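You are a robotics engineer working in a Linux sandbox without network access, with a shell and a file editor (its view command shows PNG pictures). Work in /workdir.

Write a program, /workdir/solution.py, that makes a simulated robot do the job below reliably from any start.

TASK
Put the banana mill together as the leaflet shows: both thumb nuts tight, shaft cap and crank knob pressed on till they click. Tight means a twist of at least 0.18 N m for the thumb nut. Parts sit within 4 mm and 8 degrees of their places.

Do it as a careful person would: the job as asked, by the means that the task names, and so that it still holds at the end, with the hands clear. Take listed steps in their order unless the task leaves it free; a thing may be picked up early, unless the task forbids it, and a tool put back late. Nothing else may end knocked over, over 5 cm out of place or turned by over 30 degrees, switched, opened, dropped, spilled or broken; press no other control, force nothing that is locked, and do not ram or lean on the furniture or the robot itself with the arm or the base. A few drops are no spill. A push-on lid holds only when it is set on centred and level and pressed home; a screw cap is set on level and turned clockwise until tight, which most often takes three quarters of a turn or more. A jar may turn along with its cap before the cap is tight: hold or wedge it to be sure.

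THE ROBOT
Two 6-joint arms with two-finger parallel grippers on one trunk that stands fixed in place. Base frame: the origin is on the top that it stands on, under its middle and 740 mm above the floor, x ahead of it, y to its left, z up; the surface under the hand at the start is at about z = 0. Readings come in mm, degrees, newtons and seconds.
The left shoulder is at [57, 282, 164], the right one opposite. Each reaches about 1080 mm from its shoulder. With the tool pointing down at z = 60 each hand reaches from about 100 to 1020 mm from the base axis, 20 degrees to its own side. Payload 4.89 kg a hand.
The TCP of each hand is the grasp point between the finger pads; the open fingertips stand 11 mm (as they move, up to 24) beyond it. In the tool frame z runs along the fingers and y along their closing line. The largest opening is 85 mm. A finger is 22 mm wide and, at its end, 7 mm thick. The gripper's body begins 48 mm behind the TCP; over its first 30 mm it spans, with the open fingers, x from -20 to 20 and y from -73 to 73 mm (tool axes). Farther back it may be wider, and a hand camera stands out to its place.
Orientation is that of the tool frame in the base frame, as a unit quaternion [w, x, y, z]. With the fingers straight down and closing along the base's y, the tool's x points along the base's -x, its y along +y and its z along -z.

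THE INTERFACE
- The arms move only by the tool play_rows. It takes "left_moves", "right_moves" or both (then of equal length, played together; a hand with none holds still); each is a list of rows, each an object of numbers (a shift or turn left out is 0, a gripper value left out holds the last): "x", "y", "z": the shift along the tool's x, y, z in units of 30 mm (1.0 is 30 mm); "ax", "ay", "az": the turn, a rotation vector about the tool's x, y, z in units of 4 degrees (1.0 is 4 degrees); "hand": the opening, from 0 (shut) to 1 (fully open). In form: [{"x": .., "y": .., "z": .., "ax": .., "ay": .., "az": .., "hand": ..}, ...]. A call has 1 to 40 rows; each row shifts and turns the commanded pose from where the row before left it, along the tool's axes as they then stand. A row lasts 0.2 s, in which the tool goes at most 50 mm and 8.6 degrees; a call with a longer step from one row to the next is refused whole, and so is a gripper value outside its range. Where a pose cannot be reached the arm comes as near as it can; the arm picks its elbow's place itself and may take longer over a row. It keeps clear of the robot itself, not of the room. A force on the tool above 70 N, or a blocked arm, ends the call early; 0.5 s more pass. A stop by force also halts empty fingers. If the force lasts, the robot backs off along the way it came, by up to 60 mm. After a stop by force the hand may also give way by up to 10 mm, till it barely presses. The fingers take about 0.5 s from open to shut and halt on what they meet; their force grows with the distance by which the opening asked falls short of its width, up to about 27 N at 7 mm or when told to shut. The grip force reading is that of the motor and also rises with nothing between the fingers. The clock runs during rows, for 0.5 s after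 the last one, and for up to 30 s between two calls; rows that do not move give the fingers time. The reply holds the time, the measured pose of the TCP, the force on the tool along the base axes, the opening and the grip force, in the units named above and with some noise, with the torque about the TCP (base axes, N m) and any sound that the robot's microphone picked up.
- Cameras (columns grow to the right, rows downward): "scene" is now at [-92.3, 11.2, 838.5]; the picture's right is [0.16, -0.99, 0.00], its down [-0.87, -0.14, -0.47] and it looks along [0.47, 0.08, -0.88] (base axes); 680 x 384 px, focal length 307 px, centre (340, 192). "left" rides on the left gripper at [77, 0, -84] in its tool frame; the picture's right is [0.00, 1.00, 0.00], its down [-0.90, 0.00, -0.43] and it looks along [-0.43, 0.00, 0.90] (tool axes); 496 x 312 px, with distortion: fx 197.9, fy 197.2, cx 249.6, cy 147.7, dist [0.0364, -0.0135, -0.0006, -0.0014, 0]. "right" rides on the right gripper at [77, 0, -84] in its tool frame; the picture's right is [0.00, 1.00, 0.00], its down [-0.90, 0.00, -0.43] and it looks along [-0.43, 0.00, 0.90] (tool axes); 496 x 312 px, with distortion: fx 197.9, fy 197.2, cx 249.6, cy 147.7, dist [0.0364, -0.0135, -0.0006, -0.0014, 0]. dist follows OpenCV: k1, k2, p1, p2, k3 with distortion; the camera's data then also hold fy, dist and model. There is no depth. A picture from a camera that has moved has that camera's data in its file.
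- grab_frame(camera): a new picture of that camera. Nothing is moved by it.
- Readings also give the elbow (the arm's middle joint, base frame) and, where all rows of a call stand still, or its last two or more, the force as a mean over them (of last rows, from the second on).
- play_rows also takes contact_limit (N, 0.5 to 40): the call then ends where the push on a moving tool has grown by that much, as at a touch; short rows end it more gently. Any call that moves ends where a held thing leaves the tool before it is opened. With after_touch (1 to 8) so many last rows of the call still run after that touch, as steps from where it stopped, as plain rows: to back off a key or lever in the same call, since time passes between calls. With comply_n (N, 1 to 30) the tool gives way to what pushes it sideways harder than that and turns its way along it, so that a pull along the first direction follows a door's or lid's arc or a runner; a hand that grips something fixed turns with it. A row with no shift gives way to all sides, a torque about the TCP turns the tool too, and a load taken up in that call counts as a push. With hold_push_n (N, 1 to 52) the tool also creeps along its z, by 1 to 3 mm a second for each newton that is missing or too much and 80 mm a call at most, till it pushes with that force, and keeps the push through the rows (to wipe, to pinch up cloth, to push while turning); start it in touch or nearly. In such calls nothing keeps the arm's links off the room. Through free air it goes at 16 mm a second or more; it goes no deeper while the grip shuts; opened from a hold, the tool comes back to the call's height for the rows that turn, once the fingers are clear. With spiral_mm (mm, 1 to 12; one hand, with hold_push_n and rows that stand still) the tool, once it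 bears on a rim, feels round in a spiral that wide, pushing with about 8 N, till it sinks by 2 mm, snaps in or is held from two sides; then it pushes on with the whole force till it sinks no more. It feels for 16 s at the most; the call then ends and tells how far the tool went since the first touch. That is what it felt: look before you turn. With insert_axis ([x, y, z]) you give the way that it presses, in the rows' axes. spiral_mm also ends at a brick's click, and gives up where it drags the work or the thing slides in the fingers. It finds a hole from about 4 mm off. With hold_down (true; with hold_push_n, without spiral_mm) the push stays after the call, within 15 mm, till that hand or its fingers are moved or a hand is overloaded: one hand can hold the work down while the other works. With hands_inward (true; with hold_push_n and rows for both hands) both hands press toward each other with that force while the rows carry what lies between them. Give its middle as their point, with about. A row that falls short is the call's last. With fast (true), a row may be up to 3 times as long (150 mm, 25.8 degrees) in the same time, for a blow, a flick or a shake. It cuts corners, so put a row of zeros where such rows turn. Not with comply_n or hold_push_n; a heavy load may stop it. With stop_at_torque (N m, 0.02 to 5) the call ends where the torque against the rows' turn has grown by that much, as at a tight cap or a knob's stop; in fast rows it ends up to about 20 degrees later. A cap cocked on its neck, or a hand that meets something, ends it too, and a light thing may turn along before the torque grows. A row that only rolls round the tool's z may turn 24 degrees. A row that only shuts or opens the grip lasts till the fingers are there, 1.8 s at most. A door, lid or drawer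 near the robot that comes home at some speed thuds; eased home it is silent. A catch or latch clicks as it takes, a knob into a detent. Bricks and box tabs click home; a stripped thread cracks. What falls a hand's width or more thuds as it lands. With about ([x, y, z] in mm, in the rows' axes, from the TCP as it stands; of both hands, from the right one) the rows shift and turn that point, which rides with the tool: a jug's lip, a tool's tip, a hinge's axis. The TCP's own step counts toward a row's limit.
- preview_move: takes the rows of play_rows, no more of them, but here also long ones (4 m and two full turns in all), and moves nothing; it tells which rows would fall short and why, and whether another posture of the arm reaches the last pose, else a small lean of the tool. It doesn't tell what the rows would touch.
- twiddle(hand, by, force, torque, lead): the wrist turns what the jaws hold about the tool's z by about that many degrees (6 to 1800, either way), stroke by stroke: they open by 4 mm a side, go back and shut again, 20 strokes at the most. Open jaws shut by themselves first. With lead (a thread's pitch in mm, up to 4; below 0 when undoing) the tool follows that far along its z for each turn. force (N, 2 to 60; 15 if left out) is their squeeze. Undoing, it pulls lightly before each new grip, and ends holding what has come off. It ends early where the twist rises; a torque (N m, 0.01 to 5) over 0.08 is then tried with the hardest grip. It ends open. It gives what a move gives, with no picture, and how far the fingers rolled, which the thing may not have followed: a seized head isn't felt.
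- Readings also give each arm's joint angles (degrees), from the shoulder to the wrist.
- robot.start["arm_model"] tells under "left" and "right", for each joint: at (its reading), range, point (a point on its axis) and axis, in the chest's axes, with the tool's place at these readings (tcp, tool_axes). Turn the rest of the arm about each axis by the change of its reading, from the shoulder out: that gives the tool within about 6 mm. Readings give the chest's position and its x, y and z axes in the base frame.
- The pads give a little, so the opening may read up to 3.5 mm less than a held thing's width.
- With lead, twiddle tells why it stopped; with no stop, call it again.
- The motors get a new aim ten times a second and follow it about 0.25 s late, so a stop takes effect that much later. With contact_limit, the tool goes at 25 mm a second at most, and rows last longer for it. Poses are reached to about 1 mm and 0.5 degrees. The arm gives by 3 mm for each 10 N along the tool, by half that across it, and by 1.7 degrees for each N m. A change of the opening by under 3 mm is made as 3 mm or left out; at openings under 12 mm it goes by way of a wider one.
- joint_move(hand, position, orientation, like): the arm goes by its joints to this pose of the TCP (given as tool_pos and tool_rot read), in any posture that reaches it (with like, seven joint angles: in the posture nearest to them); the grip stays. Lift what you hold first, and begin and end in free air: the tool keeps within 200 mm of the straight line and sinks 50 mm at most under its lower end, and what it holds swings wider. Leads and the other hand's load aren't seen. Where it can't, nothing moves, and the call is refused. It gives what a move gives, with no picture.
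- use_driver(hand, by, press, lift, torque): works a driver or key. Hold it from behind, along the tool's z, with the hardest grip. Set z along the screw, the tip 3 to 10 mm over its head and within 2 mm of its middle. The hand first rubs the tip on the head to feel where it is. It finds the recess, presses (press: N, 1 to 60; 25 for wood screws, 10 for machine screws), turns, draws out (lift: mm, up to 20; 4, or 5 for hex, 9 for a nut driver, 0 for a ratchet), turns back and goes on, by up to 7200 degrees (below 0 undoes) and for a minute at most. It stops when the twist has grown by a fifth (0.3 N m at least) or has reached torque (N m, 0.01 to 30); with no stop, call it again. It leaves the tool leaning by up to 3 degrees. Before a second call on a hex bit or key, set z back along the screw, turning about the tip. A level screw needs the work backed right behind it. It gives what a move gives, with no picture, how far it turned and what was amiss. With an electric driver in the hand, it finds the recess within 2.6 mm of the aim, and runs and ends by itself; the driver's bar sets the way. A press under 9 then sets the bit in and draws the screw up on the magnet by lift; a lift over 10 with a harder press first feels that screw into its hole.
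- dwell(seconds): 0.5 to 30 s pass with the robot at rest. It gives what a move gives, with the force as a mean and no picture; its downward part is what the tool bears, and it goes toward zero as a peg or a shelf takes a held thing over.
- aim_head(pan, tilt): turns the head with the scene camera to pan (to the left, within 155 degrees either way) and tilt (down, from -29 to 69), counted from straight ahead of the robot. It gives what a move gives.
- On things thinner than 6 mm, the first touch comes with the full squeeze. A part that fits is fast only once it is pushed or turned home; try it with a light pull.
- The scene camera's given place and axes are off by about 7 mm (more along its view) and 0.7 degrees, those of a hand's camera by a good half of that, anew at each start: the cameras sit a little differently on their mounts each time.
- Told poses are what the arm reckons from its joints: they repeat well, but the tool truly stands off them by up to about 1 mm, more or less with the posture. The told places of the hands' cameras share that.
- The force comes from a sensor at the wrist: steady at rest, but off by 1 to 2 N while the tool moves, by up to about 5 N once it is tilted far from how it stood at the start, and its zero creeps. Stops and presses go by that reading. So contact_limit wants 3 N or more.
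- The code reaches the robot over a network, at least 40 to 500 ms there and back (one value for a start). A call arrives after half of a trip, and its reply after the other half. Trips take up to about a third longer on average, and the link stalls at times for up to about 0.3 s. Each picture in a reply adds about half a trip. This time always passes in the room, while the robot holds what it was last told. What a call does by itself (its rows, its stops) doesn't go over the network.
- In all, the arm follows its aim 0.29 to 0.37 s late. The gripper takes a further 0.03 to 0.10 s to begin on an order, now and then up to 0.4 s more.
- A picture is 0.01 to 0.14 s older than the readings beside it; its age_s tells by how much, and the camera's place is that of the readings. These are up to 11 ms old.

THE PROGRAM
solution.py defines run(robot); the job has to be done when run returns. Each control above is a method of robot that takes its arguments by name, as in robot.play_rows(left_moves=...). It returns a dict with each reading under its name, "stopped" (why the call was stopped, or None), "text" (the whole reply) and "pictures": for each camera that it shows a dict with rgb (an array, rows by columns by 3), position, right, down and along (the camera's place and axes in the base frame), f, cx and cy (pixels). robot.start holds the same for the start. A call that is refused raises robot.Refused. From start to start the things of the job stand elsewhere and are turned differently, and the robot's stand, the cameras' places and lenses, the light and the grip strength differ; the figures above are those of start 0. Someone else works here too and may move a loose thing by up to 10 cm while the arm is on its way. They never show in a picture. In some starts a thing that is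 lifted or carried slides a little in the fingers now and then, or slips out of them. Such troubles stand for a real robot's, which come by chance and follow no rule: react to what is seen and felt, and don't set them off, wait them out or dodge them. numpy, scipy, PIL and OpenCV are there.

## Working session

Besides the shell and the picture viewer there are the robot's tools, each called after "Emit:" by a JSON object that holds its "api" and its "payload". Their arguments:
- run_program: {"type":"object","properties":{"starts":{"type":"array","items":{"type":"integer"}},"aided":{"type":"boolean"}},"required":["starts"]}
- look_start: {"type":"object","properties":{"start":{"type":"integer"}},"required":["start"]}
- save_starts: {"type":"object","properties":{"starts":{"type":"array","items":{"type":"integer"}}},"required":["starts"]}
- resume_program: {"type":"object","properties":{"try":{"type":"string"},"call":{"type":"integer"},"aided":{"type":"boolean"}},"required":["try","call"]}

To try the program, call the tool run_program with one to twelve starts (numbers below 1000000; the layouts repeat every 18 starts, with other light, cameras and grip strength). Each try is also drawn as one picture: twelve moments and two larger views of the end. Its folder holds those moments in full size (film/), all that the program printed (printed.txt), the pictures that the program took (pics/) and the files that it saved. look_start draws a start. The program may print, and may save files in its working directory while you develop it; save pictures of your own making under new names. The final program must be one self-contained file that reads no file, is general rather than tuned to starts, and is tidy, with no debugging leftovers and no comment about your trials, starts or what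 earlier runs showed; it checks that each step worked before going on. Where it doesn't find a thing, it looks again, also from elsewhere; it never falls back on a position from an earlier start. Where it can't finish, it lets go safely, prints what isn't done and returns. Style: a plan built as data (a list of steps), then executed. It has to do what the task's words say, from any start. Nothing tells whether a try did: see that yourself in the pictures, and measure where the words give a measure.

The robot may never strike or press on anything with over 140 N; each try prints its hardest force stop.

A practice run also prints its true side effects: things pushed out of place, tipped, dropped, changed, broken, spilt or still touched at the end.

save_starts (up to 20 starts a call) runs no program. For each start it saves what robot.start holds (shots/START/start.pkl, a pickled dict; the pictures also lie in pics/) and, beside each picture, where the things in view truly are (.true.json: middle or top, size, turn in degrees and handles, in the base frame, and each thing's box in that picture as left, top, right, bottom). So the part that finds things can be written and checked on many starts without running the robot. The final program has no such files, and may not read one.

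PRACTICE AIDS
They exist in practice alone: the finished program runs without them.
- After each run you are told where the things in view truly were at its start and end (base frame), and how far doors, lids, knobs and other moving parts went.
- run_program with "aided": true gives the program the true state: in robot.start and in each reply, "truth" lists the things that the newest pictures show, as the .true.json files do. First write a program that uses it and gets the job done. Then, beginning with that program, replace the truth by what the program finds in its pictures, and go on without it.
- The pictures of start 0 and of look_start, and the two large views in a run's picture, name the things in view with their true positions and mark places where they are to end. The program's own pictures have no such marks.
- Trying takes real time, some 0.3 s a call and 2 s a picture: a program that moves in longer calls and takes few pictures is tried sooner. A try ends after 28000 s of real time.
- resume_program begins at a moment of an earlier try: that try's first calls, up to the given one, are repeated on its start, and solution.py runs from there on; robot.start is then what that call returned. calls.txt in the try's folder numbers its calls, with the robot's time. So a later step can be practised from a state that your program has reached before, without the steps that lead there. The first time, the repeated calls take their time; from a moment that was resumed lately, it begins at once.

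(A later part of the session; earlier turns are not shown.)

Emit:
{"api": "look_start", "payload": {"start": 8}}

```text
time_s: 0.0
left_tool_pos: [559.2, 44.6, 288.8]
left_tool_rot: [0.0, 0.0, 1.0, 0.0]
left_force: [0.0, 0.0, 0.0]
left_moment: [0.0, 0.0, 0.0]
left_width: 85.0
left_gripper_force: 0.1
left_joint angles: [24.6, 16.5, 0.0, 79.5, 95.9, 90.0, 24.6]
left_elbow: [166.8, 364.1, 571.9]
right_tool_pos: [564.7, -401.4, 316.5]
right_tool_rot: [0.0, 0.0, 1.0, 0.0]
right_force: [0.0, 0.0, 0.0]
right_moment: [0.0, 0.0, 0.0]
right_width: 85.0
right_gripper_force: 0.1
right_joint angles: [-13.3, -0.6, 0.0, 95.0, 94.5, 90.0, -13.2]
right_elbow: [58.2, -412.1, 588.9]
chest position: [0.1, 0.1, 164.1]
chest axes: [[1.0, 0.0, 0.0], [0.0, 1.0, 0.0], [0.0, 0.0, 1.0]]
head pan, tilt: [-2.0, 62.3]
pictures: runs/002_start8/pics/000_scene.png, runs/002_start8/pics/000_right.png, runs/002_start8/pics/000_left.png
```

View /workdir/runs/002_start8/pics/000_scene.png

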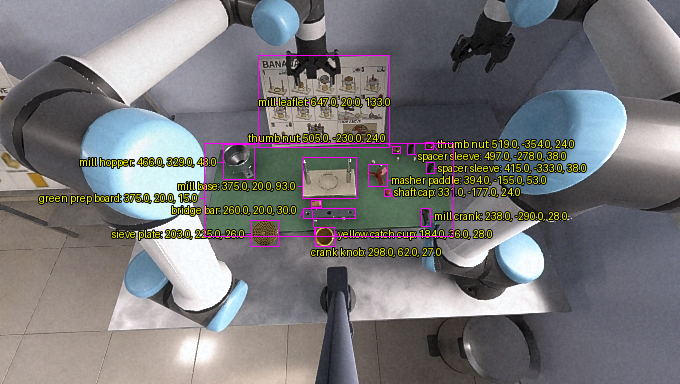

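View /workdir/runs/002_start8/pics/000_left.png

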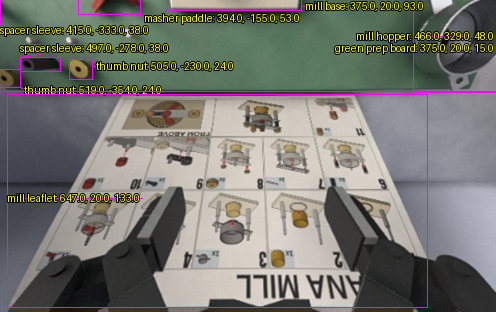

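```bash
mkdir -p /workdir/dev && cd /workdir/dev && cat > explib.py <<'EOF'
import numpy as np, cv2, pickle, time
from scipy.spatial.transform import Rotation as Rot
DOWN = np.array([[-1.,0,0],[0,1,0],[0,0,-1]])
CAM_T = np.array([77.,0,-84])
def rot(axis, deg):
    a=np.array(axis,float); return Rot.from_rotvec(a/np.linalg.norm(a)*np.radians(deg)).as_matrix()
def q2R(q): return Rot.from_quat([q[1],q[2],q[3],q[0]]).as_matrix()
def R2q(R):
    q=Rot.from_matrix(R).as_quat(); return [q[3],q[0],q[1],q[2]]
class Bot:
    def __init__(s, robot):
        s.r=robot; s.last=robot.start; s.n=0
    def pose(s,h): return np.array(s.last[h+'_tool_pos'],float), q2R(s.last[h+'_tool_rot'])
    def rows(s,p,R,p1,R1,step=45,astep=8,hand=None):
        rv=Rot.from_matrix(R.T@R1).as_rotvec(); ang=np.degrees(np.linalg.norm(rv))
        n=int(max(1,np.ceil(np.linalg.norm(p1-p)/step),np.ceil(ang/astep)))
        out=[]; dR=Rot.from_rotvec(rv/n).as_matrix(); Rc=R.copy()
        for i in range(n):
            d=Rc.T@((p1-p)/n)/30; a=np.degrees(rv/n)/4
            row=dict(x=d[0],y=d[1],z=d[2],ax=a[0],ay=a[1],az=a[2])
            if hand is not None: row['hand']=hand
            out.append({k:float(v) for k,v in row.items()}); Rc=Rc@dR
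        return out
    def play(s,h,rows,**kw):
        for i in range(0,len(rows),40):
            s.last=s.r.play_rows(**{h+'_moves':rows[i:i+40]},**kw)
            if s.last['stopped']: print('STOPPED',s.last['stopped']); break
        return s.last
    def move(s,h,p1,R1=None,step=45,hand=None,**kw):
        p,R=s.pose(h); R1=R if R1 is None else R1; p1=np.array(p1,float)
        s.play(h,s.rows(p,R,p1,R1,step,hand=hand),**kw)
        p,R=s.pose(h)
        print('move',h,p1.round(1),'err',(p-p1).round(2),np.degrees(Rot.from_matrix(R@R1.T).as_rotvec()).round(2),'t',s.last['time_s'],'F',s.last[h+'_force'],'J',s.last[h+'_joint angles'],list(s.last.get('pictures',{}).keys()))
        return s.last
    def grab(s,cam,name=None):
        r=s.r.grab_frame(camera=cam); pic=r['pictures'][cam]
        if name:
            pickle.dump(dict(pic=pic,state={k:v for k,v in r.items() if k!='pictures'}),open(name+'.pkl','wb'))
        return pic
EOF
cat > e1.py <<'EOF'
def run(robot):
    b=Bot(robot)
    import os; print(os.getcwd(), os.listdir('.'))
    h='left'
    b.move('right',[450,-300,330],DOWN)
    R=rot([0,1,0],-28.5)@DOWN
    nrm=np.array([-0.81,0,0.59]); up=np.array([0.59,0,0.81]); c=np.array([647,120,133.])
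    k=0
    for v,us in ((95,(140,50,-50,-140)),(5,(140,50,-50,-140)),(-70,(140,0,-140))):
        for u in us:
            cam=c+up*v+np.array([0,u,0])+nrm*150
            p=cam-R@CAM_T
            if v<-50:
                R=rot([0,1,0],-10)@DOWN; cam=c+up*(-100)+np.array([0,u,0])+np.array([-0.58,0,0.81])*150; p=cam-R@CAM_T
            r=b.move(h,p,R)
            if k==0: print(r['text'])
            b.grab(h,'leaf%d'%k); k+=1
    print(robot.grab_frame(camera='left')['text'])
EOF
cat explib.py e1.py > ../solution.py
```

```text
(no output)
```

Emit:
{"api": "run_program", "payload": {"starts": [8], "aided": true}}

```text
start 8: the program ran to its end; ended at 23 s after 24 calls; force stops 0; side effects: none; picture: runs/003_start8/film.png
truly, at the start (base frame, mm): yellow catch cup middle [184.0, 36.0, 28.0], turned 20.0 degrees; mill hopper middle [466.0, 329.0, 48.0], turned 34.0 degrees; sieve plate middle [203.0, 225.0, 26.0], turned 32.0 degrees; masher paddle middle [394.0, -155.0, 53.0], turned -170.0 degrees; spacer sleeve middle [415.0, -333.0, 38.0], turned -168.0 degrees; spacer sleeve middle [497.0, -278.0, 38.0], turned 176.0 degrees; bridge bar middle [260.0, 20.0, 30.0], turned -90.0 degrees; mill crank middle [238.0, -290.0, 28.0], turned -180.0 degrees; thumb nut middle [505.0, -230.0, 24.0], turned 5.0 degrees; thumb nut middle [519.0, -354.0, 24.0], turned 90.0 degrees; shaft cap middle [331.0, -177.0, 24.0], turned 6.0 degrees; crank knob middle [298.0, 62.0, 27.0], turned 93.0 degrees; mill leaflet middle [647.0, 20.0, 133.0], turned -90.0 degrees; mill base middle [375.0, 20.0, 93.0], turned -90.0 degrees; green prep board middle [375.0, 20.0, 15.0], turned -90.0 degrees
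truly, at the end (base frame, mm): yellow catch cup middle [184.0, 36.0, 28.0], turned 20.0 degrees; mill hopper middle [466.0, 329.0, 48.0], turned 34.0 degrees; sieve plate middle [203.0, 225.0, 26.0], turned 32.0 degrees; masher paddle middle [394.0, -155.0, 53.0], turned -170.0 degrees; spacer sleeve middle [415.0, -333.0, 38.0], turned -168.0 degrees; spacer sleeve middle [497.0, -278.0, 38.0], turned 176.0 degrees; bridge bar middle [260.0, 20.0, 30.0], turned -90.0 degrees; mill crank middle [238.0, -290.0, 28.0], turned -180.0 degrees; thumb nut middle [505.0, -230.0, 24.0], turned 5.0 degrees; thumb nut middle [519.0, -354.0, 24.0], turned 90.0 degrees; shaft cap middle [331.0, -177.0, 24.0], turned 6.0 degrees; crank knob middle [298.0, 62.0, 27.0], turned 93.0 degrees; mill leaflet middle [654.0, 9.0, 133.0], turned -90.0 degrees; mill base middle [375.0, 20.0, 93.0], turned -90.0 degrees; green prep board middle [375.0, 20.0, 15.0], turned -90.0 degrees
err [-0.6  0.3  0. ] [-0.11 -0.23 -0.11] t 1.5 F [-0.1, -0.1, 0.2] J [-2.0, -14.7, 0.0, 105.2, 90.7, 90.1, -1.9] []
move left [689.3 260.  261.4] err [-0.5   0.3   0.93] [-0.08 -0.21 -0.14] t 3.6 F [-0.7, -0.4, 2.1] J [2.8, 9.8, 0.0, 103.7, 142.1, 91.2, 2.4] []
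time_s: 3.6
left_tool_pos: [688.8, 260.3, 262.3]
left_tool_rot: [0.248, 0.001, 0.969, -0.001]
left_force: [-0.7, -0.4, 2.1]
left_moment: [0.02, 0.11, -0.02]
left_width: 85.0
left_gripper_force: 1.0
left_joint angles: [2.8, 9.8, 0.0, 103.7, 142.1, 91.2, 2.4]
left_elbow: [131.9, 409.0, 583.0]
right_tool_pos: [450.0, -300.2, 329.9]
right_tool_rot: [0.0, 0.0, 1.0, 0.0]
right_force: [0.3, -0.2, -0.2]
right_moment: [0.04, 0.03, 0.0]
right_width: 85.0
right_gripper_force: 0.1
right_joint angles: [-2.1, -14.5, 0.0, 105.0, 90.5, 90.0, -2.0]
right_elbow: [-45.9, -409.2, 575.2]
left joints allow a turn about the tool's z of: [170.0, -170.0]
chest position: [0.1, 0.1, 164.1]
chest axes: [[1.0, 0.0, 0.0], [0.0, 1.0, 0.0], [0.0, 0.0, 1.0]]
head pan, tilt: [-2.0, 62.3]
move left [689.3 170.  261.4] err [-0.3  -0.9  -0.67] [-0.06  0.01  0.22] t 5.3 F [0.1, 1.7, 1.7] J [12.5, 14.3, 0.0, 98.1, 140.3, 95.9, 11.2] []
move left [689.3  70.  261.4] err [0.2  0.2  0.23] [-0.03  0.01  0.11] t 7.0 F [0.1, 1.2, 2.1] J [21.8, 20.5, 0.0, 89.2, 136.5, 100.3, 19.5] []
move left [689.3 -20.  261.4] err [-0.8   0.3  -1.17] [ 0.14  0.26 -0.08] t 8.9 F [0.1, 0.1, 1.0] J [29.2, 27.5, 0.0, 78.8, 131.5, 103.5, 26.0] []
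move left [636.2 260.  188.5] err [1.4  0.   0.63] [-0.08  0.01 -0.14] t 11.4 F [1.4, 0.1, 0.6] J [3.1, 8.7, 0.0, 117.1, 154.3, 91.3, 2.6] []
move left [636.2 170.  188.5] err [ 0.4  -0.2  -0.67] [ 0.11 -0.32  0.03] t 13.0 F [1.7, 0.6, 0.9] J [13.8, 13.2, 0.0, 111.8, 153.1, 96.7, 12.0] []
move left [636.2  70.  188.5] err [-0.6  -0.4   0.23] [ 0.06  0.26 -0.22] t 14.9 F [1.2, 1.0, 0.8] J [23.9, 19.3, 0.0, 102.6, 148.2, 101.1, 21.2] []
move left [636.2 -20.  188.5] err [ 1.2  -0.2   0.23] [ 0.19 -0.21  0.64] t 16.3 F [1.4, 0.8, 1.0] J [31.7, 26.3, 0.0, 92.0, 143.1, 105.0, 28.9] []
move left [591.4 260.  104.1] err [ 1.18  0.5  -1.55] [-0.55 -0.1  -0.28] t 18.9 F [0.3, 0.1, 0.3] J [2.7, 13.6, 0.0, 116.7, 140.4, 89.8, 2.4] []
move left [591.4 120.  104.1] err [-0.62 -0.1  -0.65] [ 0.25  0.13 -0.21] t 21.0 F [-0.1, 0.6, -0.1] J [18.1, 20.3, 0.0, 106.9, 136.6, 93.3, 17.6] []
move left [591.4 -20.  104.1] err [ 0.98 -0.1   0.35] [ 0.36  0.13 -0.2 ] t 22.8 F [0.0, 0.5, 0.3] J [30.3, 30.0, 0.0, 91.3, 129.7, 95.3, 29.6] []
taken
```

```bash
cd /workdir; ls runs/003_start8 runs/003_start8/*/; head -5 runs/003_start8/printed.txt; cat runs/003_start8/calls.txt | head -8; python3 -c "
from PIL import Image
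import glob
fs=sorted(glob.glob('runs/003_start8/pics/*left.png'))
print(fs)
fs=fs[1:] if '000' in fs[0].split('/')[-1] else fs
W=Image.new('RGB',(496*4,312*3))
for i,f in enumerate(fs[:12]): W.paste(Image.open(f).rotate(180),((i%4)*496,(i//4)*312))
W.save('pics/m.png')
"
```

```text
runs/003_start8:
calls.txt
film
film.png
leaf0.pkl
leaf1.pkl
leaf10.pkl
leaf2.pkl
leaf3.pkl
leaf4.pkl
leaf5.pkl
leaf6.pkl
leaf7.pkl
leaf8.pkl
leaf9.pkl
pics
printed.txt
solution.py

runs/003_start8/film/:
00_0s.png
01_0s.png
02_5s.png
03_5s.png
04_11s.png
05_11s.png
06_16s.png
07_16s.png
08_23s.png
09_23s.png
10_23s.png
11_23s.png

runs/003_start8/pics/:
000_left.json
000_left.png
000_right.json
000_right.png
000_scene.json
000_scene.png
003_left.json
003_left.png
006_left.json
006_left.png
008_left.json
008_left.png
010_left.json
010_left.png
013_left.json
013_left.png
015_left.json
015_left.png
017_left.json
017_left.png
019_left.json
019_left.png
022_left.json
022_left.png
024_left.json
024_left.png
027_left.json
027_left.png
028_left.json
028_left.png
/workdir/runs/003_start8 ['.link', 'solution.py', 'printed.txt', 'pics']
move right [ 450. -300.  330.] err [-0.6  0.3  0. ] [-0.11 -0.23 -0.11] t 1.5 F [-0.1, -0.1, 0.2] J [-2.0, -14.7, 0.0, 105.2, 90.7, 90.1, -1.9] []
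move left [689.3 260.  261.4] err [-0.5   0.3   0.93] [-0.08 -0.21 -0.14] t 3.6 F [-0.7, -0.4, 2.1] J [2.8, 9.8, 0.0, 103.7, 142.1, 91.2, 2.4] []
time_s: 3.6
left_tool_pos: [688.8, 260.3, 262.3]
1 1.5 s play_rows
2 3.6 s play_rows
3 3.8 s grab_frame
4 5.3 s play_rows
5 5.5 s grab_frame
6 7.0 s play_rows
7 7.2 s grab_frame
8 8.9 s play_rows
['runs/003_start8/pics/000_left.png', 'runs/003_start8/pics/003_left.png', 'runs/003_start8/pics/006_left.png', 'runs/003_start8/pics/008_left.png', 'runs/003_start8/pics/010_left.png', 'runs/003_start8/pics/013_left.png', 'runs/003_start8/pics/015_left.png', 'runs/003_start8/pics/017_left.png', 'runs/003_start8/pics/019_left.png', 'runs/003_start8/pics/022_left.png', 'runs/003_start8/pics/024_left.png', 'runs/003_start8/pics/027_left.png', 'runs/003_start8/pics/028_left.png']
```

View /workdir/pics/m.png

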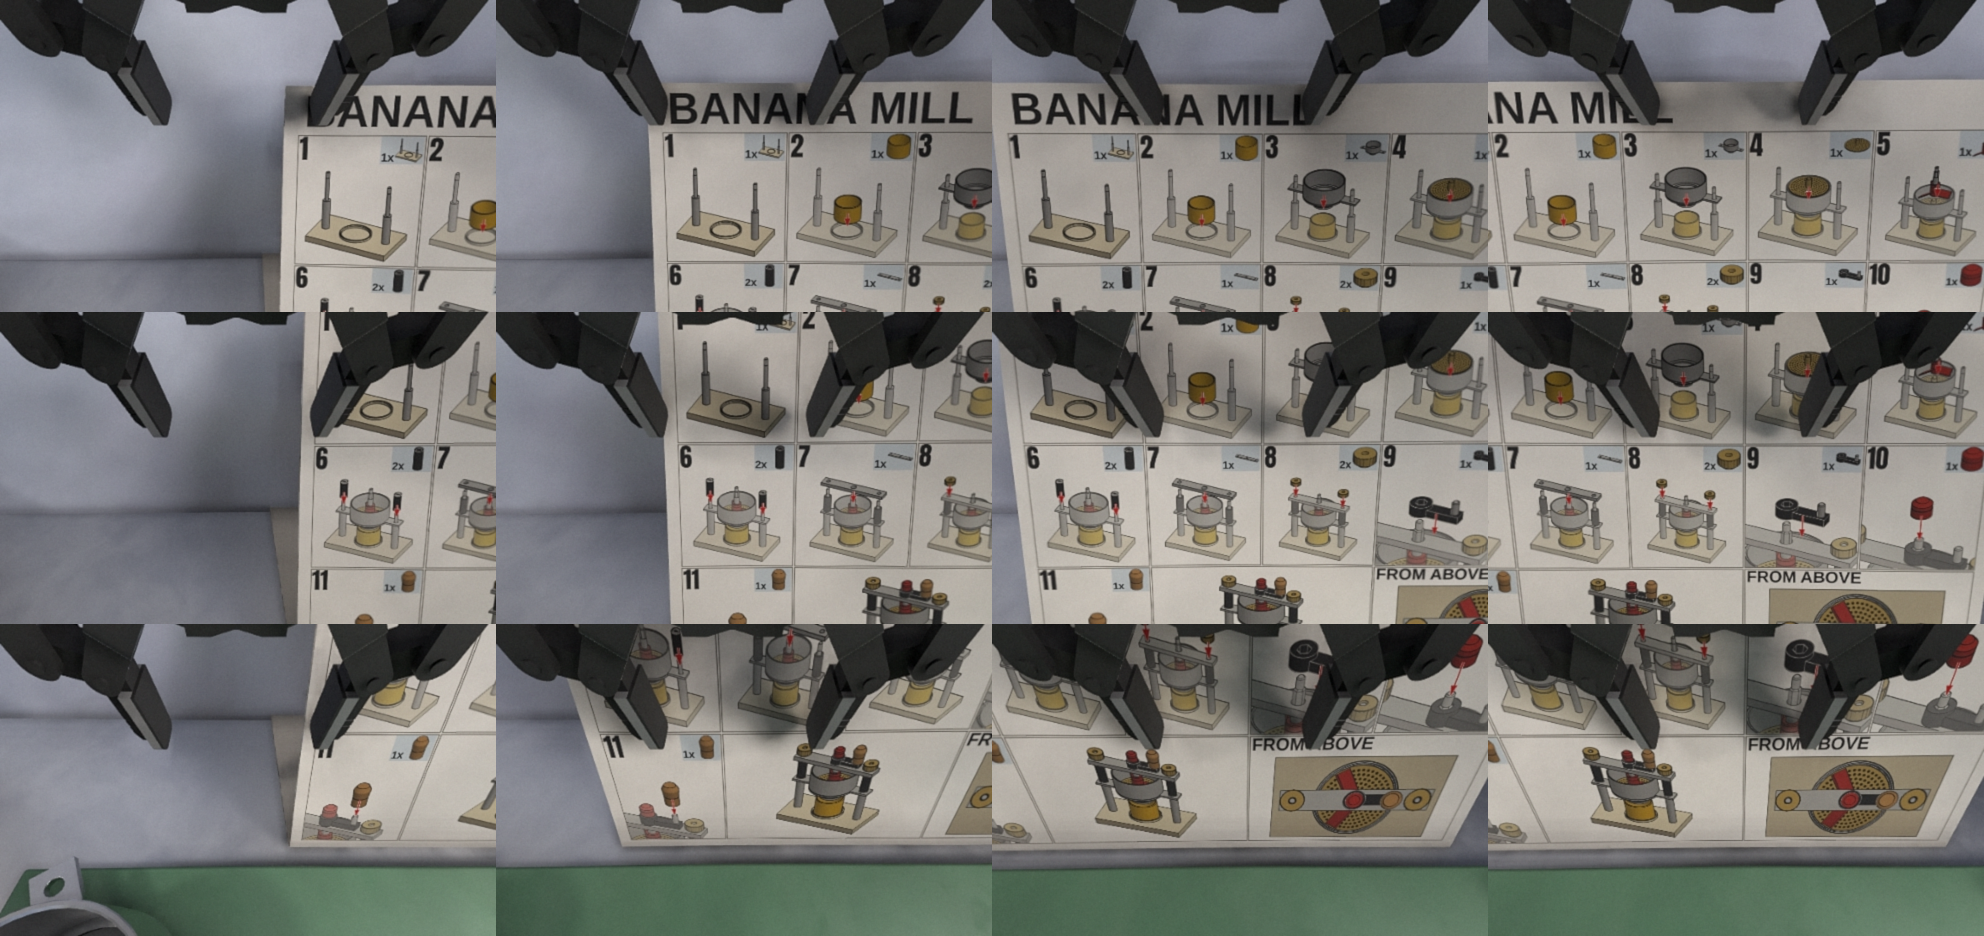

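```bash
cd /workdir; python3 -c "
from PIL import Image
m=Image.open('pics/m.png')
W=Image.new('RGB',(1920,1400))
W.paste(m.crop((1620,130,1984,265)).resize((364*5,135*5),Image.LANCZOS),(0,0))
W.paste(m.crop((1620,440,1984,575)).resize((364*5,135*5),Image.LANCZOS),(0,680))
W.save('pics/m1.png')
W=Image.new('RGB',(1920,1400))
W.paste(m.crop((1560,725,1984,850)).resize((int(424*4.5),int(125*4.5)),Image.LANCZOS),(0,0))
W.paste(m.crop((600,725,900,850)).resize((300*6,125*6),Image.LANCZOS),(0,600))
W.save('pics/m2.png')
"
```

```text
(no output)
```

View /workdir/pics/m1.png

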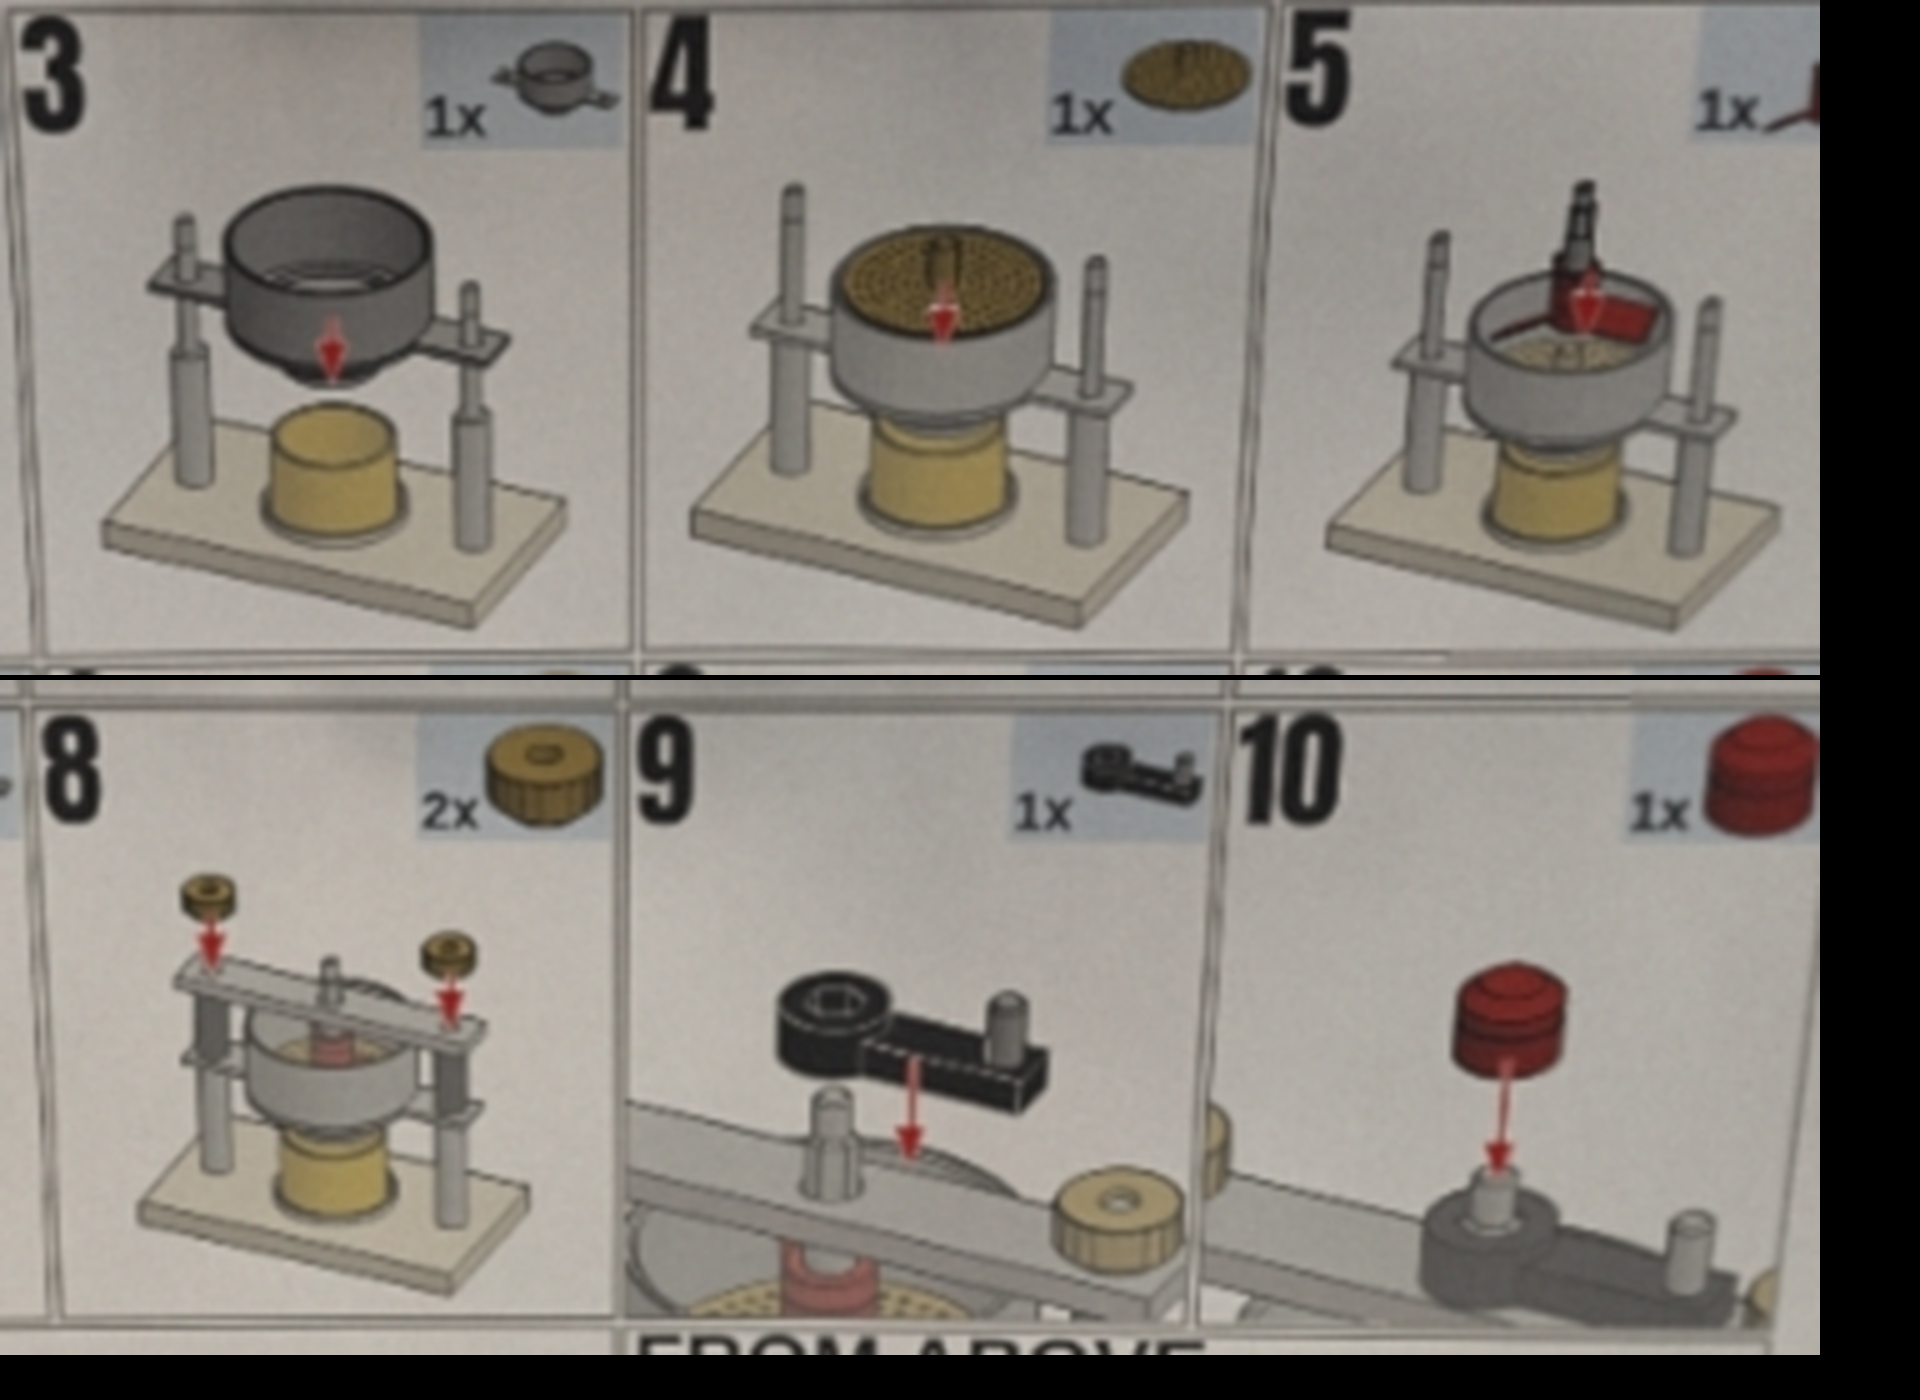

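View /workdir/pics/m2.png

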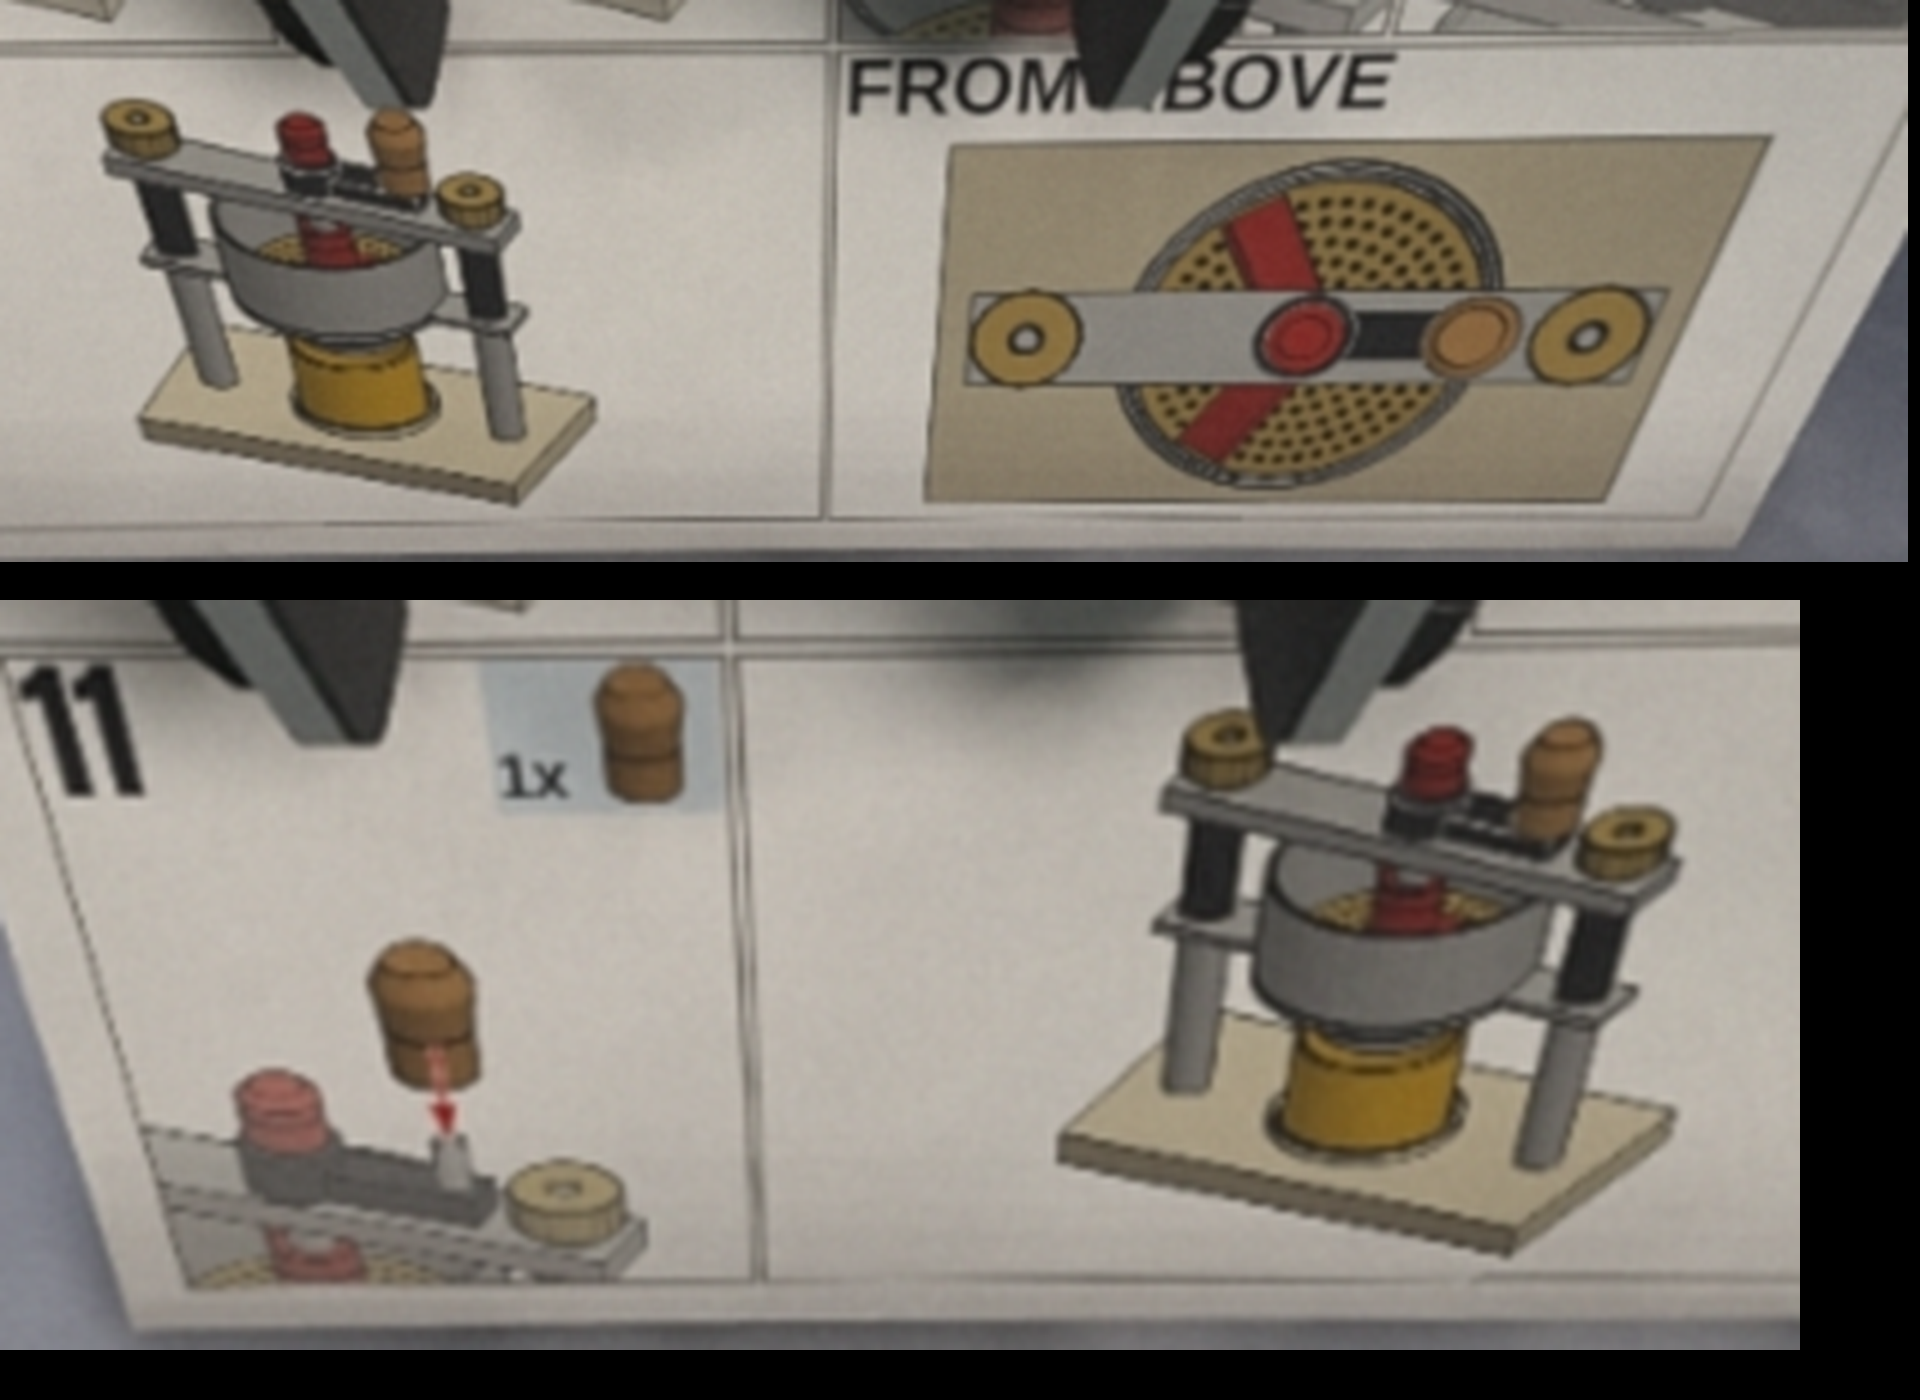

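```bash
cd /workdir/dev && cat > e2.py <<'EOF'
def run(robot):
    b=Bot(robot)
    print(robot.start['truth'])
    T={}
    def look(h,tgt,yaw,tilt,dist,name,row=-15):
        # tool tilted by tilt (positive: looks more sideways), target 'row' degrees off the optical axis
        R=rot([0,0,1],yaw)@rot([0,1,0],-tilt)@DOWN
        a=np.radians(25.5+row); d=R@np.array([-np.sin(a),0,np.cos(a)])
        cam=np.array(tgt,float)-d*dist; p=cam-R@CAM_T
        p0,R0=b.pose(h)
        if np.linalg.norm((p-p0)[:2])>150 and p0[2]<230:
            b.move(h,[p0[0],p0[1],240],R0); b.move(h,[p[0],p[1],240],R)
        b.move(h,p,R); b.play(h,[{}]); b.grab(h,name)
    b.move('right',[450,-350,330],DOWN)
    h='left'
    b.move(h,[450,330,300],DOWN)
    for i,y in enumerate((400,250,100)):
        b.move(h,[350,y,330],DOWN); b.grab(h,'surv_l%d'%i)
    look(h,[443,382,48],0,0,170,'hop0')
    look(h,[443,382,48],0,35,180,'hop1')
    look(h,[443,382,48],-60,0,170,'hop2')
    look(h,[292,480,28],0,0,140,'sieve0')
    look(h,[375,120,100],0,0,220,'base0')
    look(h,[375,120,100],-45,0,220,'base1')
    look(h,[375,120,100],-90,20,240,'base2')
    look(h,[260,120,30],-90,0,220,'bridge0')
    b.move(h,[400,350,300],DOWN)
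    h='right'
    for i,y in enumerate((-250,-100,50)):
        b.move(h,[350,y,330],DOWN); b.grab(h,'surv_r%d'%i)
    look(h,[375,-235,24],0,0,125,'nut0')
    look(h,[375,-235,24],45,40,150,'nut1')
    look(h,[492,14,53],45,0,160,'pad0')
    look(h,[492,14,53],90,45,160,'pad1')
    look(h,[315,-10,27],0,0,125,'knob0')
    look(h,[315,-10,27],90,30,150,'knob1')
    look(h,[195,77,12],90,0,140,'crank0')
    look(h,[195,77,12],90,30,160,'crank1')
    look(h,[175,304,20],90,0,160,'cup0')
    look(h,[175,304,20],90,35,180,'cup1')
    print(b.last.get('truth'))
EOF
cat explib.py e2.py > ../solution.py
cat > mont.py <<'EOF'
import sys,pickle,numpy as np,cv2,glob,os
# usage: mont.py out cols scale files...
out,cols,sc=sys.argv[1],int(sys.argv[2]),float(sys.argv[3]); ims=[]
for f in sys.argv[4:]:
    if f.endswith('.pkl'): im=pickle.load(open(f,'rb'))['pic']['rgb'][:,:,::-1]
    else: im=cv2.imread(f)
    im=np.ascontiguousarray(im)
    im=cv2.resize(im,(int(496*sc),int(312*sc)),interpolation=cv2.INTER_CUBIC if sc>=1 else cv2.INTER_AREA)
    cv2.putText(im,os.path.basename(f)[:-4],(4,14),0,0.5,(0,255,255),1); ims.append(im)
while len(ims)%cols: ims.append(ims[0]*0)
cv2.imwrite(out,np.vstack([np.hstack(ims[i:i+cols]) for i in range(0,len(ims),cols)]))
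EOF
```

```text
(no output)
```

Emit:
{"api": "run_program", "payload": {"starts": [0], "aided": true}}

```text
start 0: the program ran to its end; ended at 85 s after 79 calls; force stops 0; side effects: none; picture: runs/004_start0/film.png
truly, at the start (base frame, mm): yellow catch cup middle [175.0, 304.0, 20.0], turned 131.0 degrees; mill hopper middle [443.0, 382.0, 48.0], turned -109.0 degrees; sieve plate middle [292.0, 480.0, 28.0], turned 73.0 degrees; masher paddle middle [492.0, 14.0, 53.0], turned -93.0 degrees; spacer sleeve middle [522.0, -147.0, 38.0], turned 131.0 degrees; spacer sleeve middle [410.0, -200.0, 38.0], turned -175.0 degrees; bridge bar middle [260.0, 120.0, 30.0], turned -90.0 degrees; mill crank middle [195.0, 77.0, 12.0], turned -84.0 degrees; thumb nut middle [386.0, -259.0, 24.0], turned -164.0 degrees; thumb nut middle [363.0, -212.0, 24.0], turned -112.0 degrees; shaft cap middle [497.0, 80.0, 24.0], turned -16.0 degrees; crank knob middle [315.0, -10.0, 27.0], turned 113.0 degrees; mill leaflet middle [647.0, 120.0, 133.0], turned -90.0 degrees; mill base middle [375.0, 120.0, 93.0], turned -90.0 degrees; green prep board middle [375.0, 120.0, 15.0], turned -90.0 degrees
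truly, at the end (base frame, mm): yellow catch cup middle [175.0, 304.0, 20.0], turned 131.0 degrees; mill hopper middle [443.0, 383.0, 48.0], turned -109.0 degrees; sieve plate middle [292.0, 480.0, 28.0], turned 73.0 degrees; masher paddle middle [492.0, 14.0, 53.0], turned -93.0 degrees; spacer sleeve middle [522.0, -147.0, 38.0], turned 131.0 degrees; spacer sleeve middle [407.0, -199.0, 38.0], turned -165.0 degrees; bridge bar middle [260.0, 120.0, 30.0], turned -90.0 degrees; mill crank middle [195.0, 77.0, 12.0], turned -84.0 degrees; thumb nut middle [386.0, -258.0, 24.0], turned -164.0 degrees; thumb nut middle [363.0, -211.0, 24.0], turned -112.0 degrees; shaft cap middle [497.0, 80.0, 24.0], turned -16.0 degrees; crank knob middle [319.0, -7.0, 27.0], turned 36.0 degrees; mill base middle [371.0, 133.0, 93.0], turned -92.0 degrees; green prep board middle [375.0, 121.0, 15.0], turned -90.0 degrees; mill leaflet middle [647.0, 120.0, 133.0], turned -90.0 degrees
0.2 ] [13.48 -0.16  0.08] t 80.9 F [0.2, 0.1, -0.4] J [65.3, 16.0, 0.0, 91.5, 119.8, 84.5, -24.2] []
move right [175.  351.8  93.3] err [   8.9  -124.34  146.78] [13.72 -0.08  0.08] t 81.8 F [0.2, 0.2, 0.1] J [65.3, 16.0, 0.0, 91.7, 120.2, 84.3, -24.2] []
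move right [175.  286.9 121.5] err [  8.9  -59.37 118.48] [-21.28  -0.1    0.05] t 83.7 F [0.3, 0.0, -0.1] J [65.3, 16.0, 0.0, 91.7, 120.2, 84.4, -24.2] []
[{'name': 'yellow catch cup', 'centre': [175.0, 304.0, 20.0], 'size': [56.0, 56.0, 40.0], 'yaw': 131.0, 'tilt': 0, 'foot_top_z': [0.0, 40.0]}, {'name': 'mill hopper', 'centre': [443.0, 383.0, 48.0], 'size': [162.0, 91.0, 64.0], 'yaw': -109.0, 'tilt': 0, 'foot_top_z': [16.0, 80.0]}, {'name': 'sieve plate', 'centre': [292.0, 480.0, 28.0], 'size': [83.0, 83.0, 24.0], 'yaw': 73.0, 'tilt': 0, 'foot_top_z': [16.0, 40.0]}, {'name': 'masher paddle', 'centre': [492.0, 14.0, 53.0], 'size': [65.0, 75.0, 74.0], 'yaw': -93.0, 'tilt': 0, 'foot_top_z': [16.0, 90.0]}, {'name': 'spacer sleeve', 'centre': [522.0, -147.0, 38.0], 'size': [18.0, 18.0, 43.0], 'yaw': 131.0, 'tilt': 0, 'foot_top_z': [16.0, 59.0]}, {'name': 'spacer sleeve', 'centre': [407.0, -199.0, 38.0], 'size': [18.0, 18.0, 43.0], 'yaw': -165.0, 'tilt': 0, 'foot_top_z': [16.0, 59.0]}, {'name': 'bridge bar', 'centre': [260.0, 120.0, 30.0], 'size': [164.0, 26.0, 8.0], 'yaw': -90.0, 'tilt': 0, 'foot_top_z': [26.0, 34.0]}, {'name': 'mill crank', 'centre': [195.0, 77.0, 12.0], 'size': [58.0, 25.0, 24.0], 'yaw': -84.0, 'tilt': 0, 'foot_top_z': [0.0, 24.0]}, {'name': 'thumb nut', 'centre': [386.0, -258.0, 24.0], 'size': [27.0, 27.0, 15.0], 'yaw': -164.0, 'tilt': 0, 'foot_top_z': [16.0, 31.0]}, {'name': 'thumb nut', 'centre': [363.0, -211.0, 24.0], 'size': [27.0, 27.0, 15.0], 'yaw': -112.0, 'tilt': 0, 'foot_top_z': [16.0, 31.0]}, {'name': 'shaft cap', 'centre': [497.0, 80.0, 24.0], 'size': [19.0, 19.0, 16.0], 'yaw': -16.0, 'tilt': 0, 'foot_top_z': [16.0, 32.0]}, {'name': 'crank knob', 'centre': [319.0, -7.0, 27.0], 'size': [23.0, 23.0, 32.0], 'yaw': 36.0, 'tilt': 85, 'foot_top_z':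 [10.0, 43.0]}, {'name': 'mill base', 'centre': [371.0, 133.0, 93.0], 'size': [180.0, 100.0, 154.0], 'yaw': -92.0, 'tilt': 0, 'foot_top_z': [16.0, 170.0]}, {'name': 'green prep board', 'centre': [375.0, 121.0, 15.0], 'size': [800.0, 330.0, 30.0], 'yaw': -90.0, 'tilt': 0, 'foot_top_z': [0.0, 30.0]}, {'name': 'mill leaflet', 'centre': [647.0, 120.0, 133.0], 'size': [420.0, 193.0, 265.0], 'yaw': -90.0, 'tilt': 0, 'foot_top_z': [0.0, 265.0]}]
```

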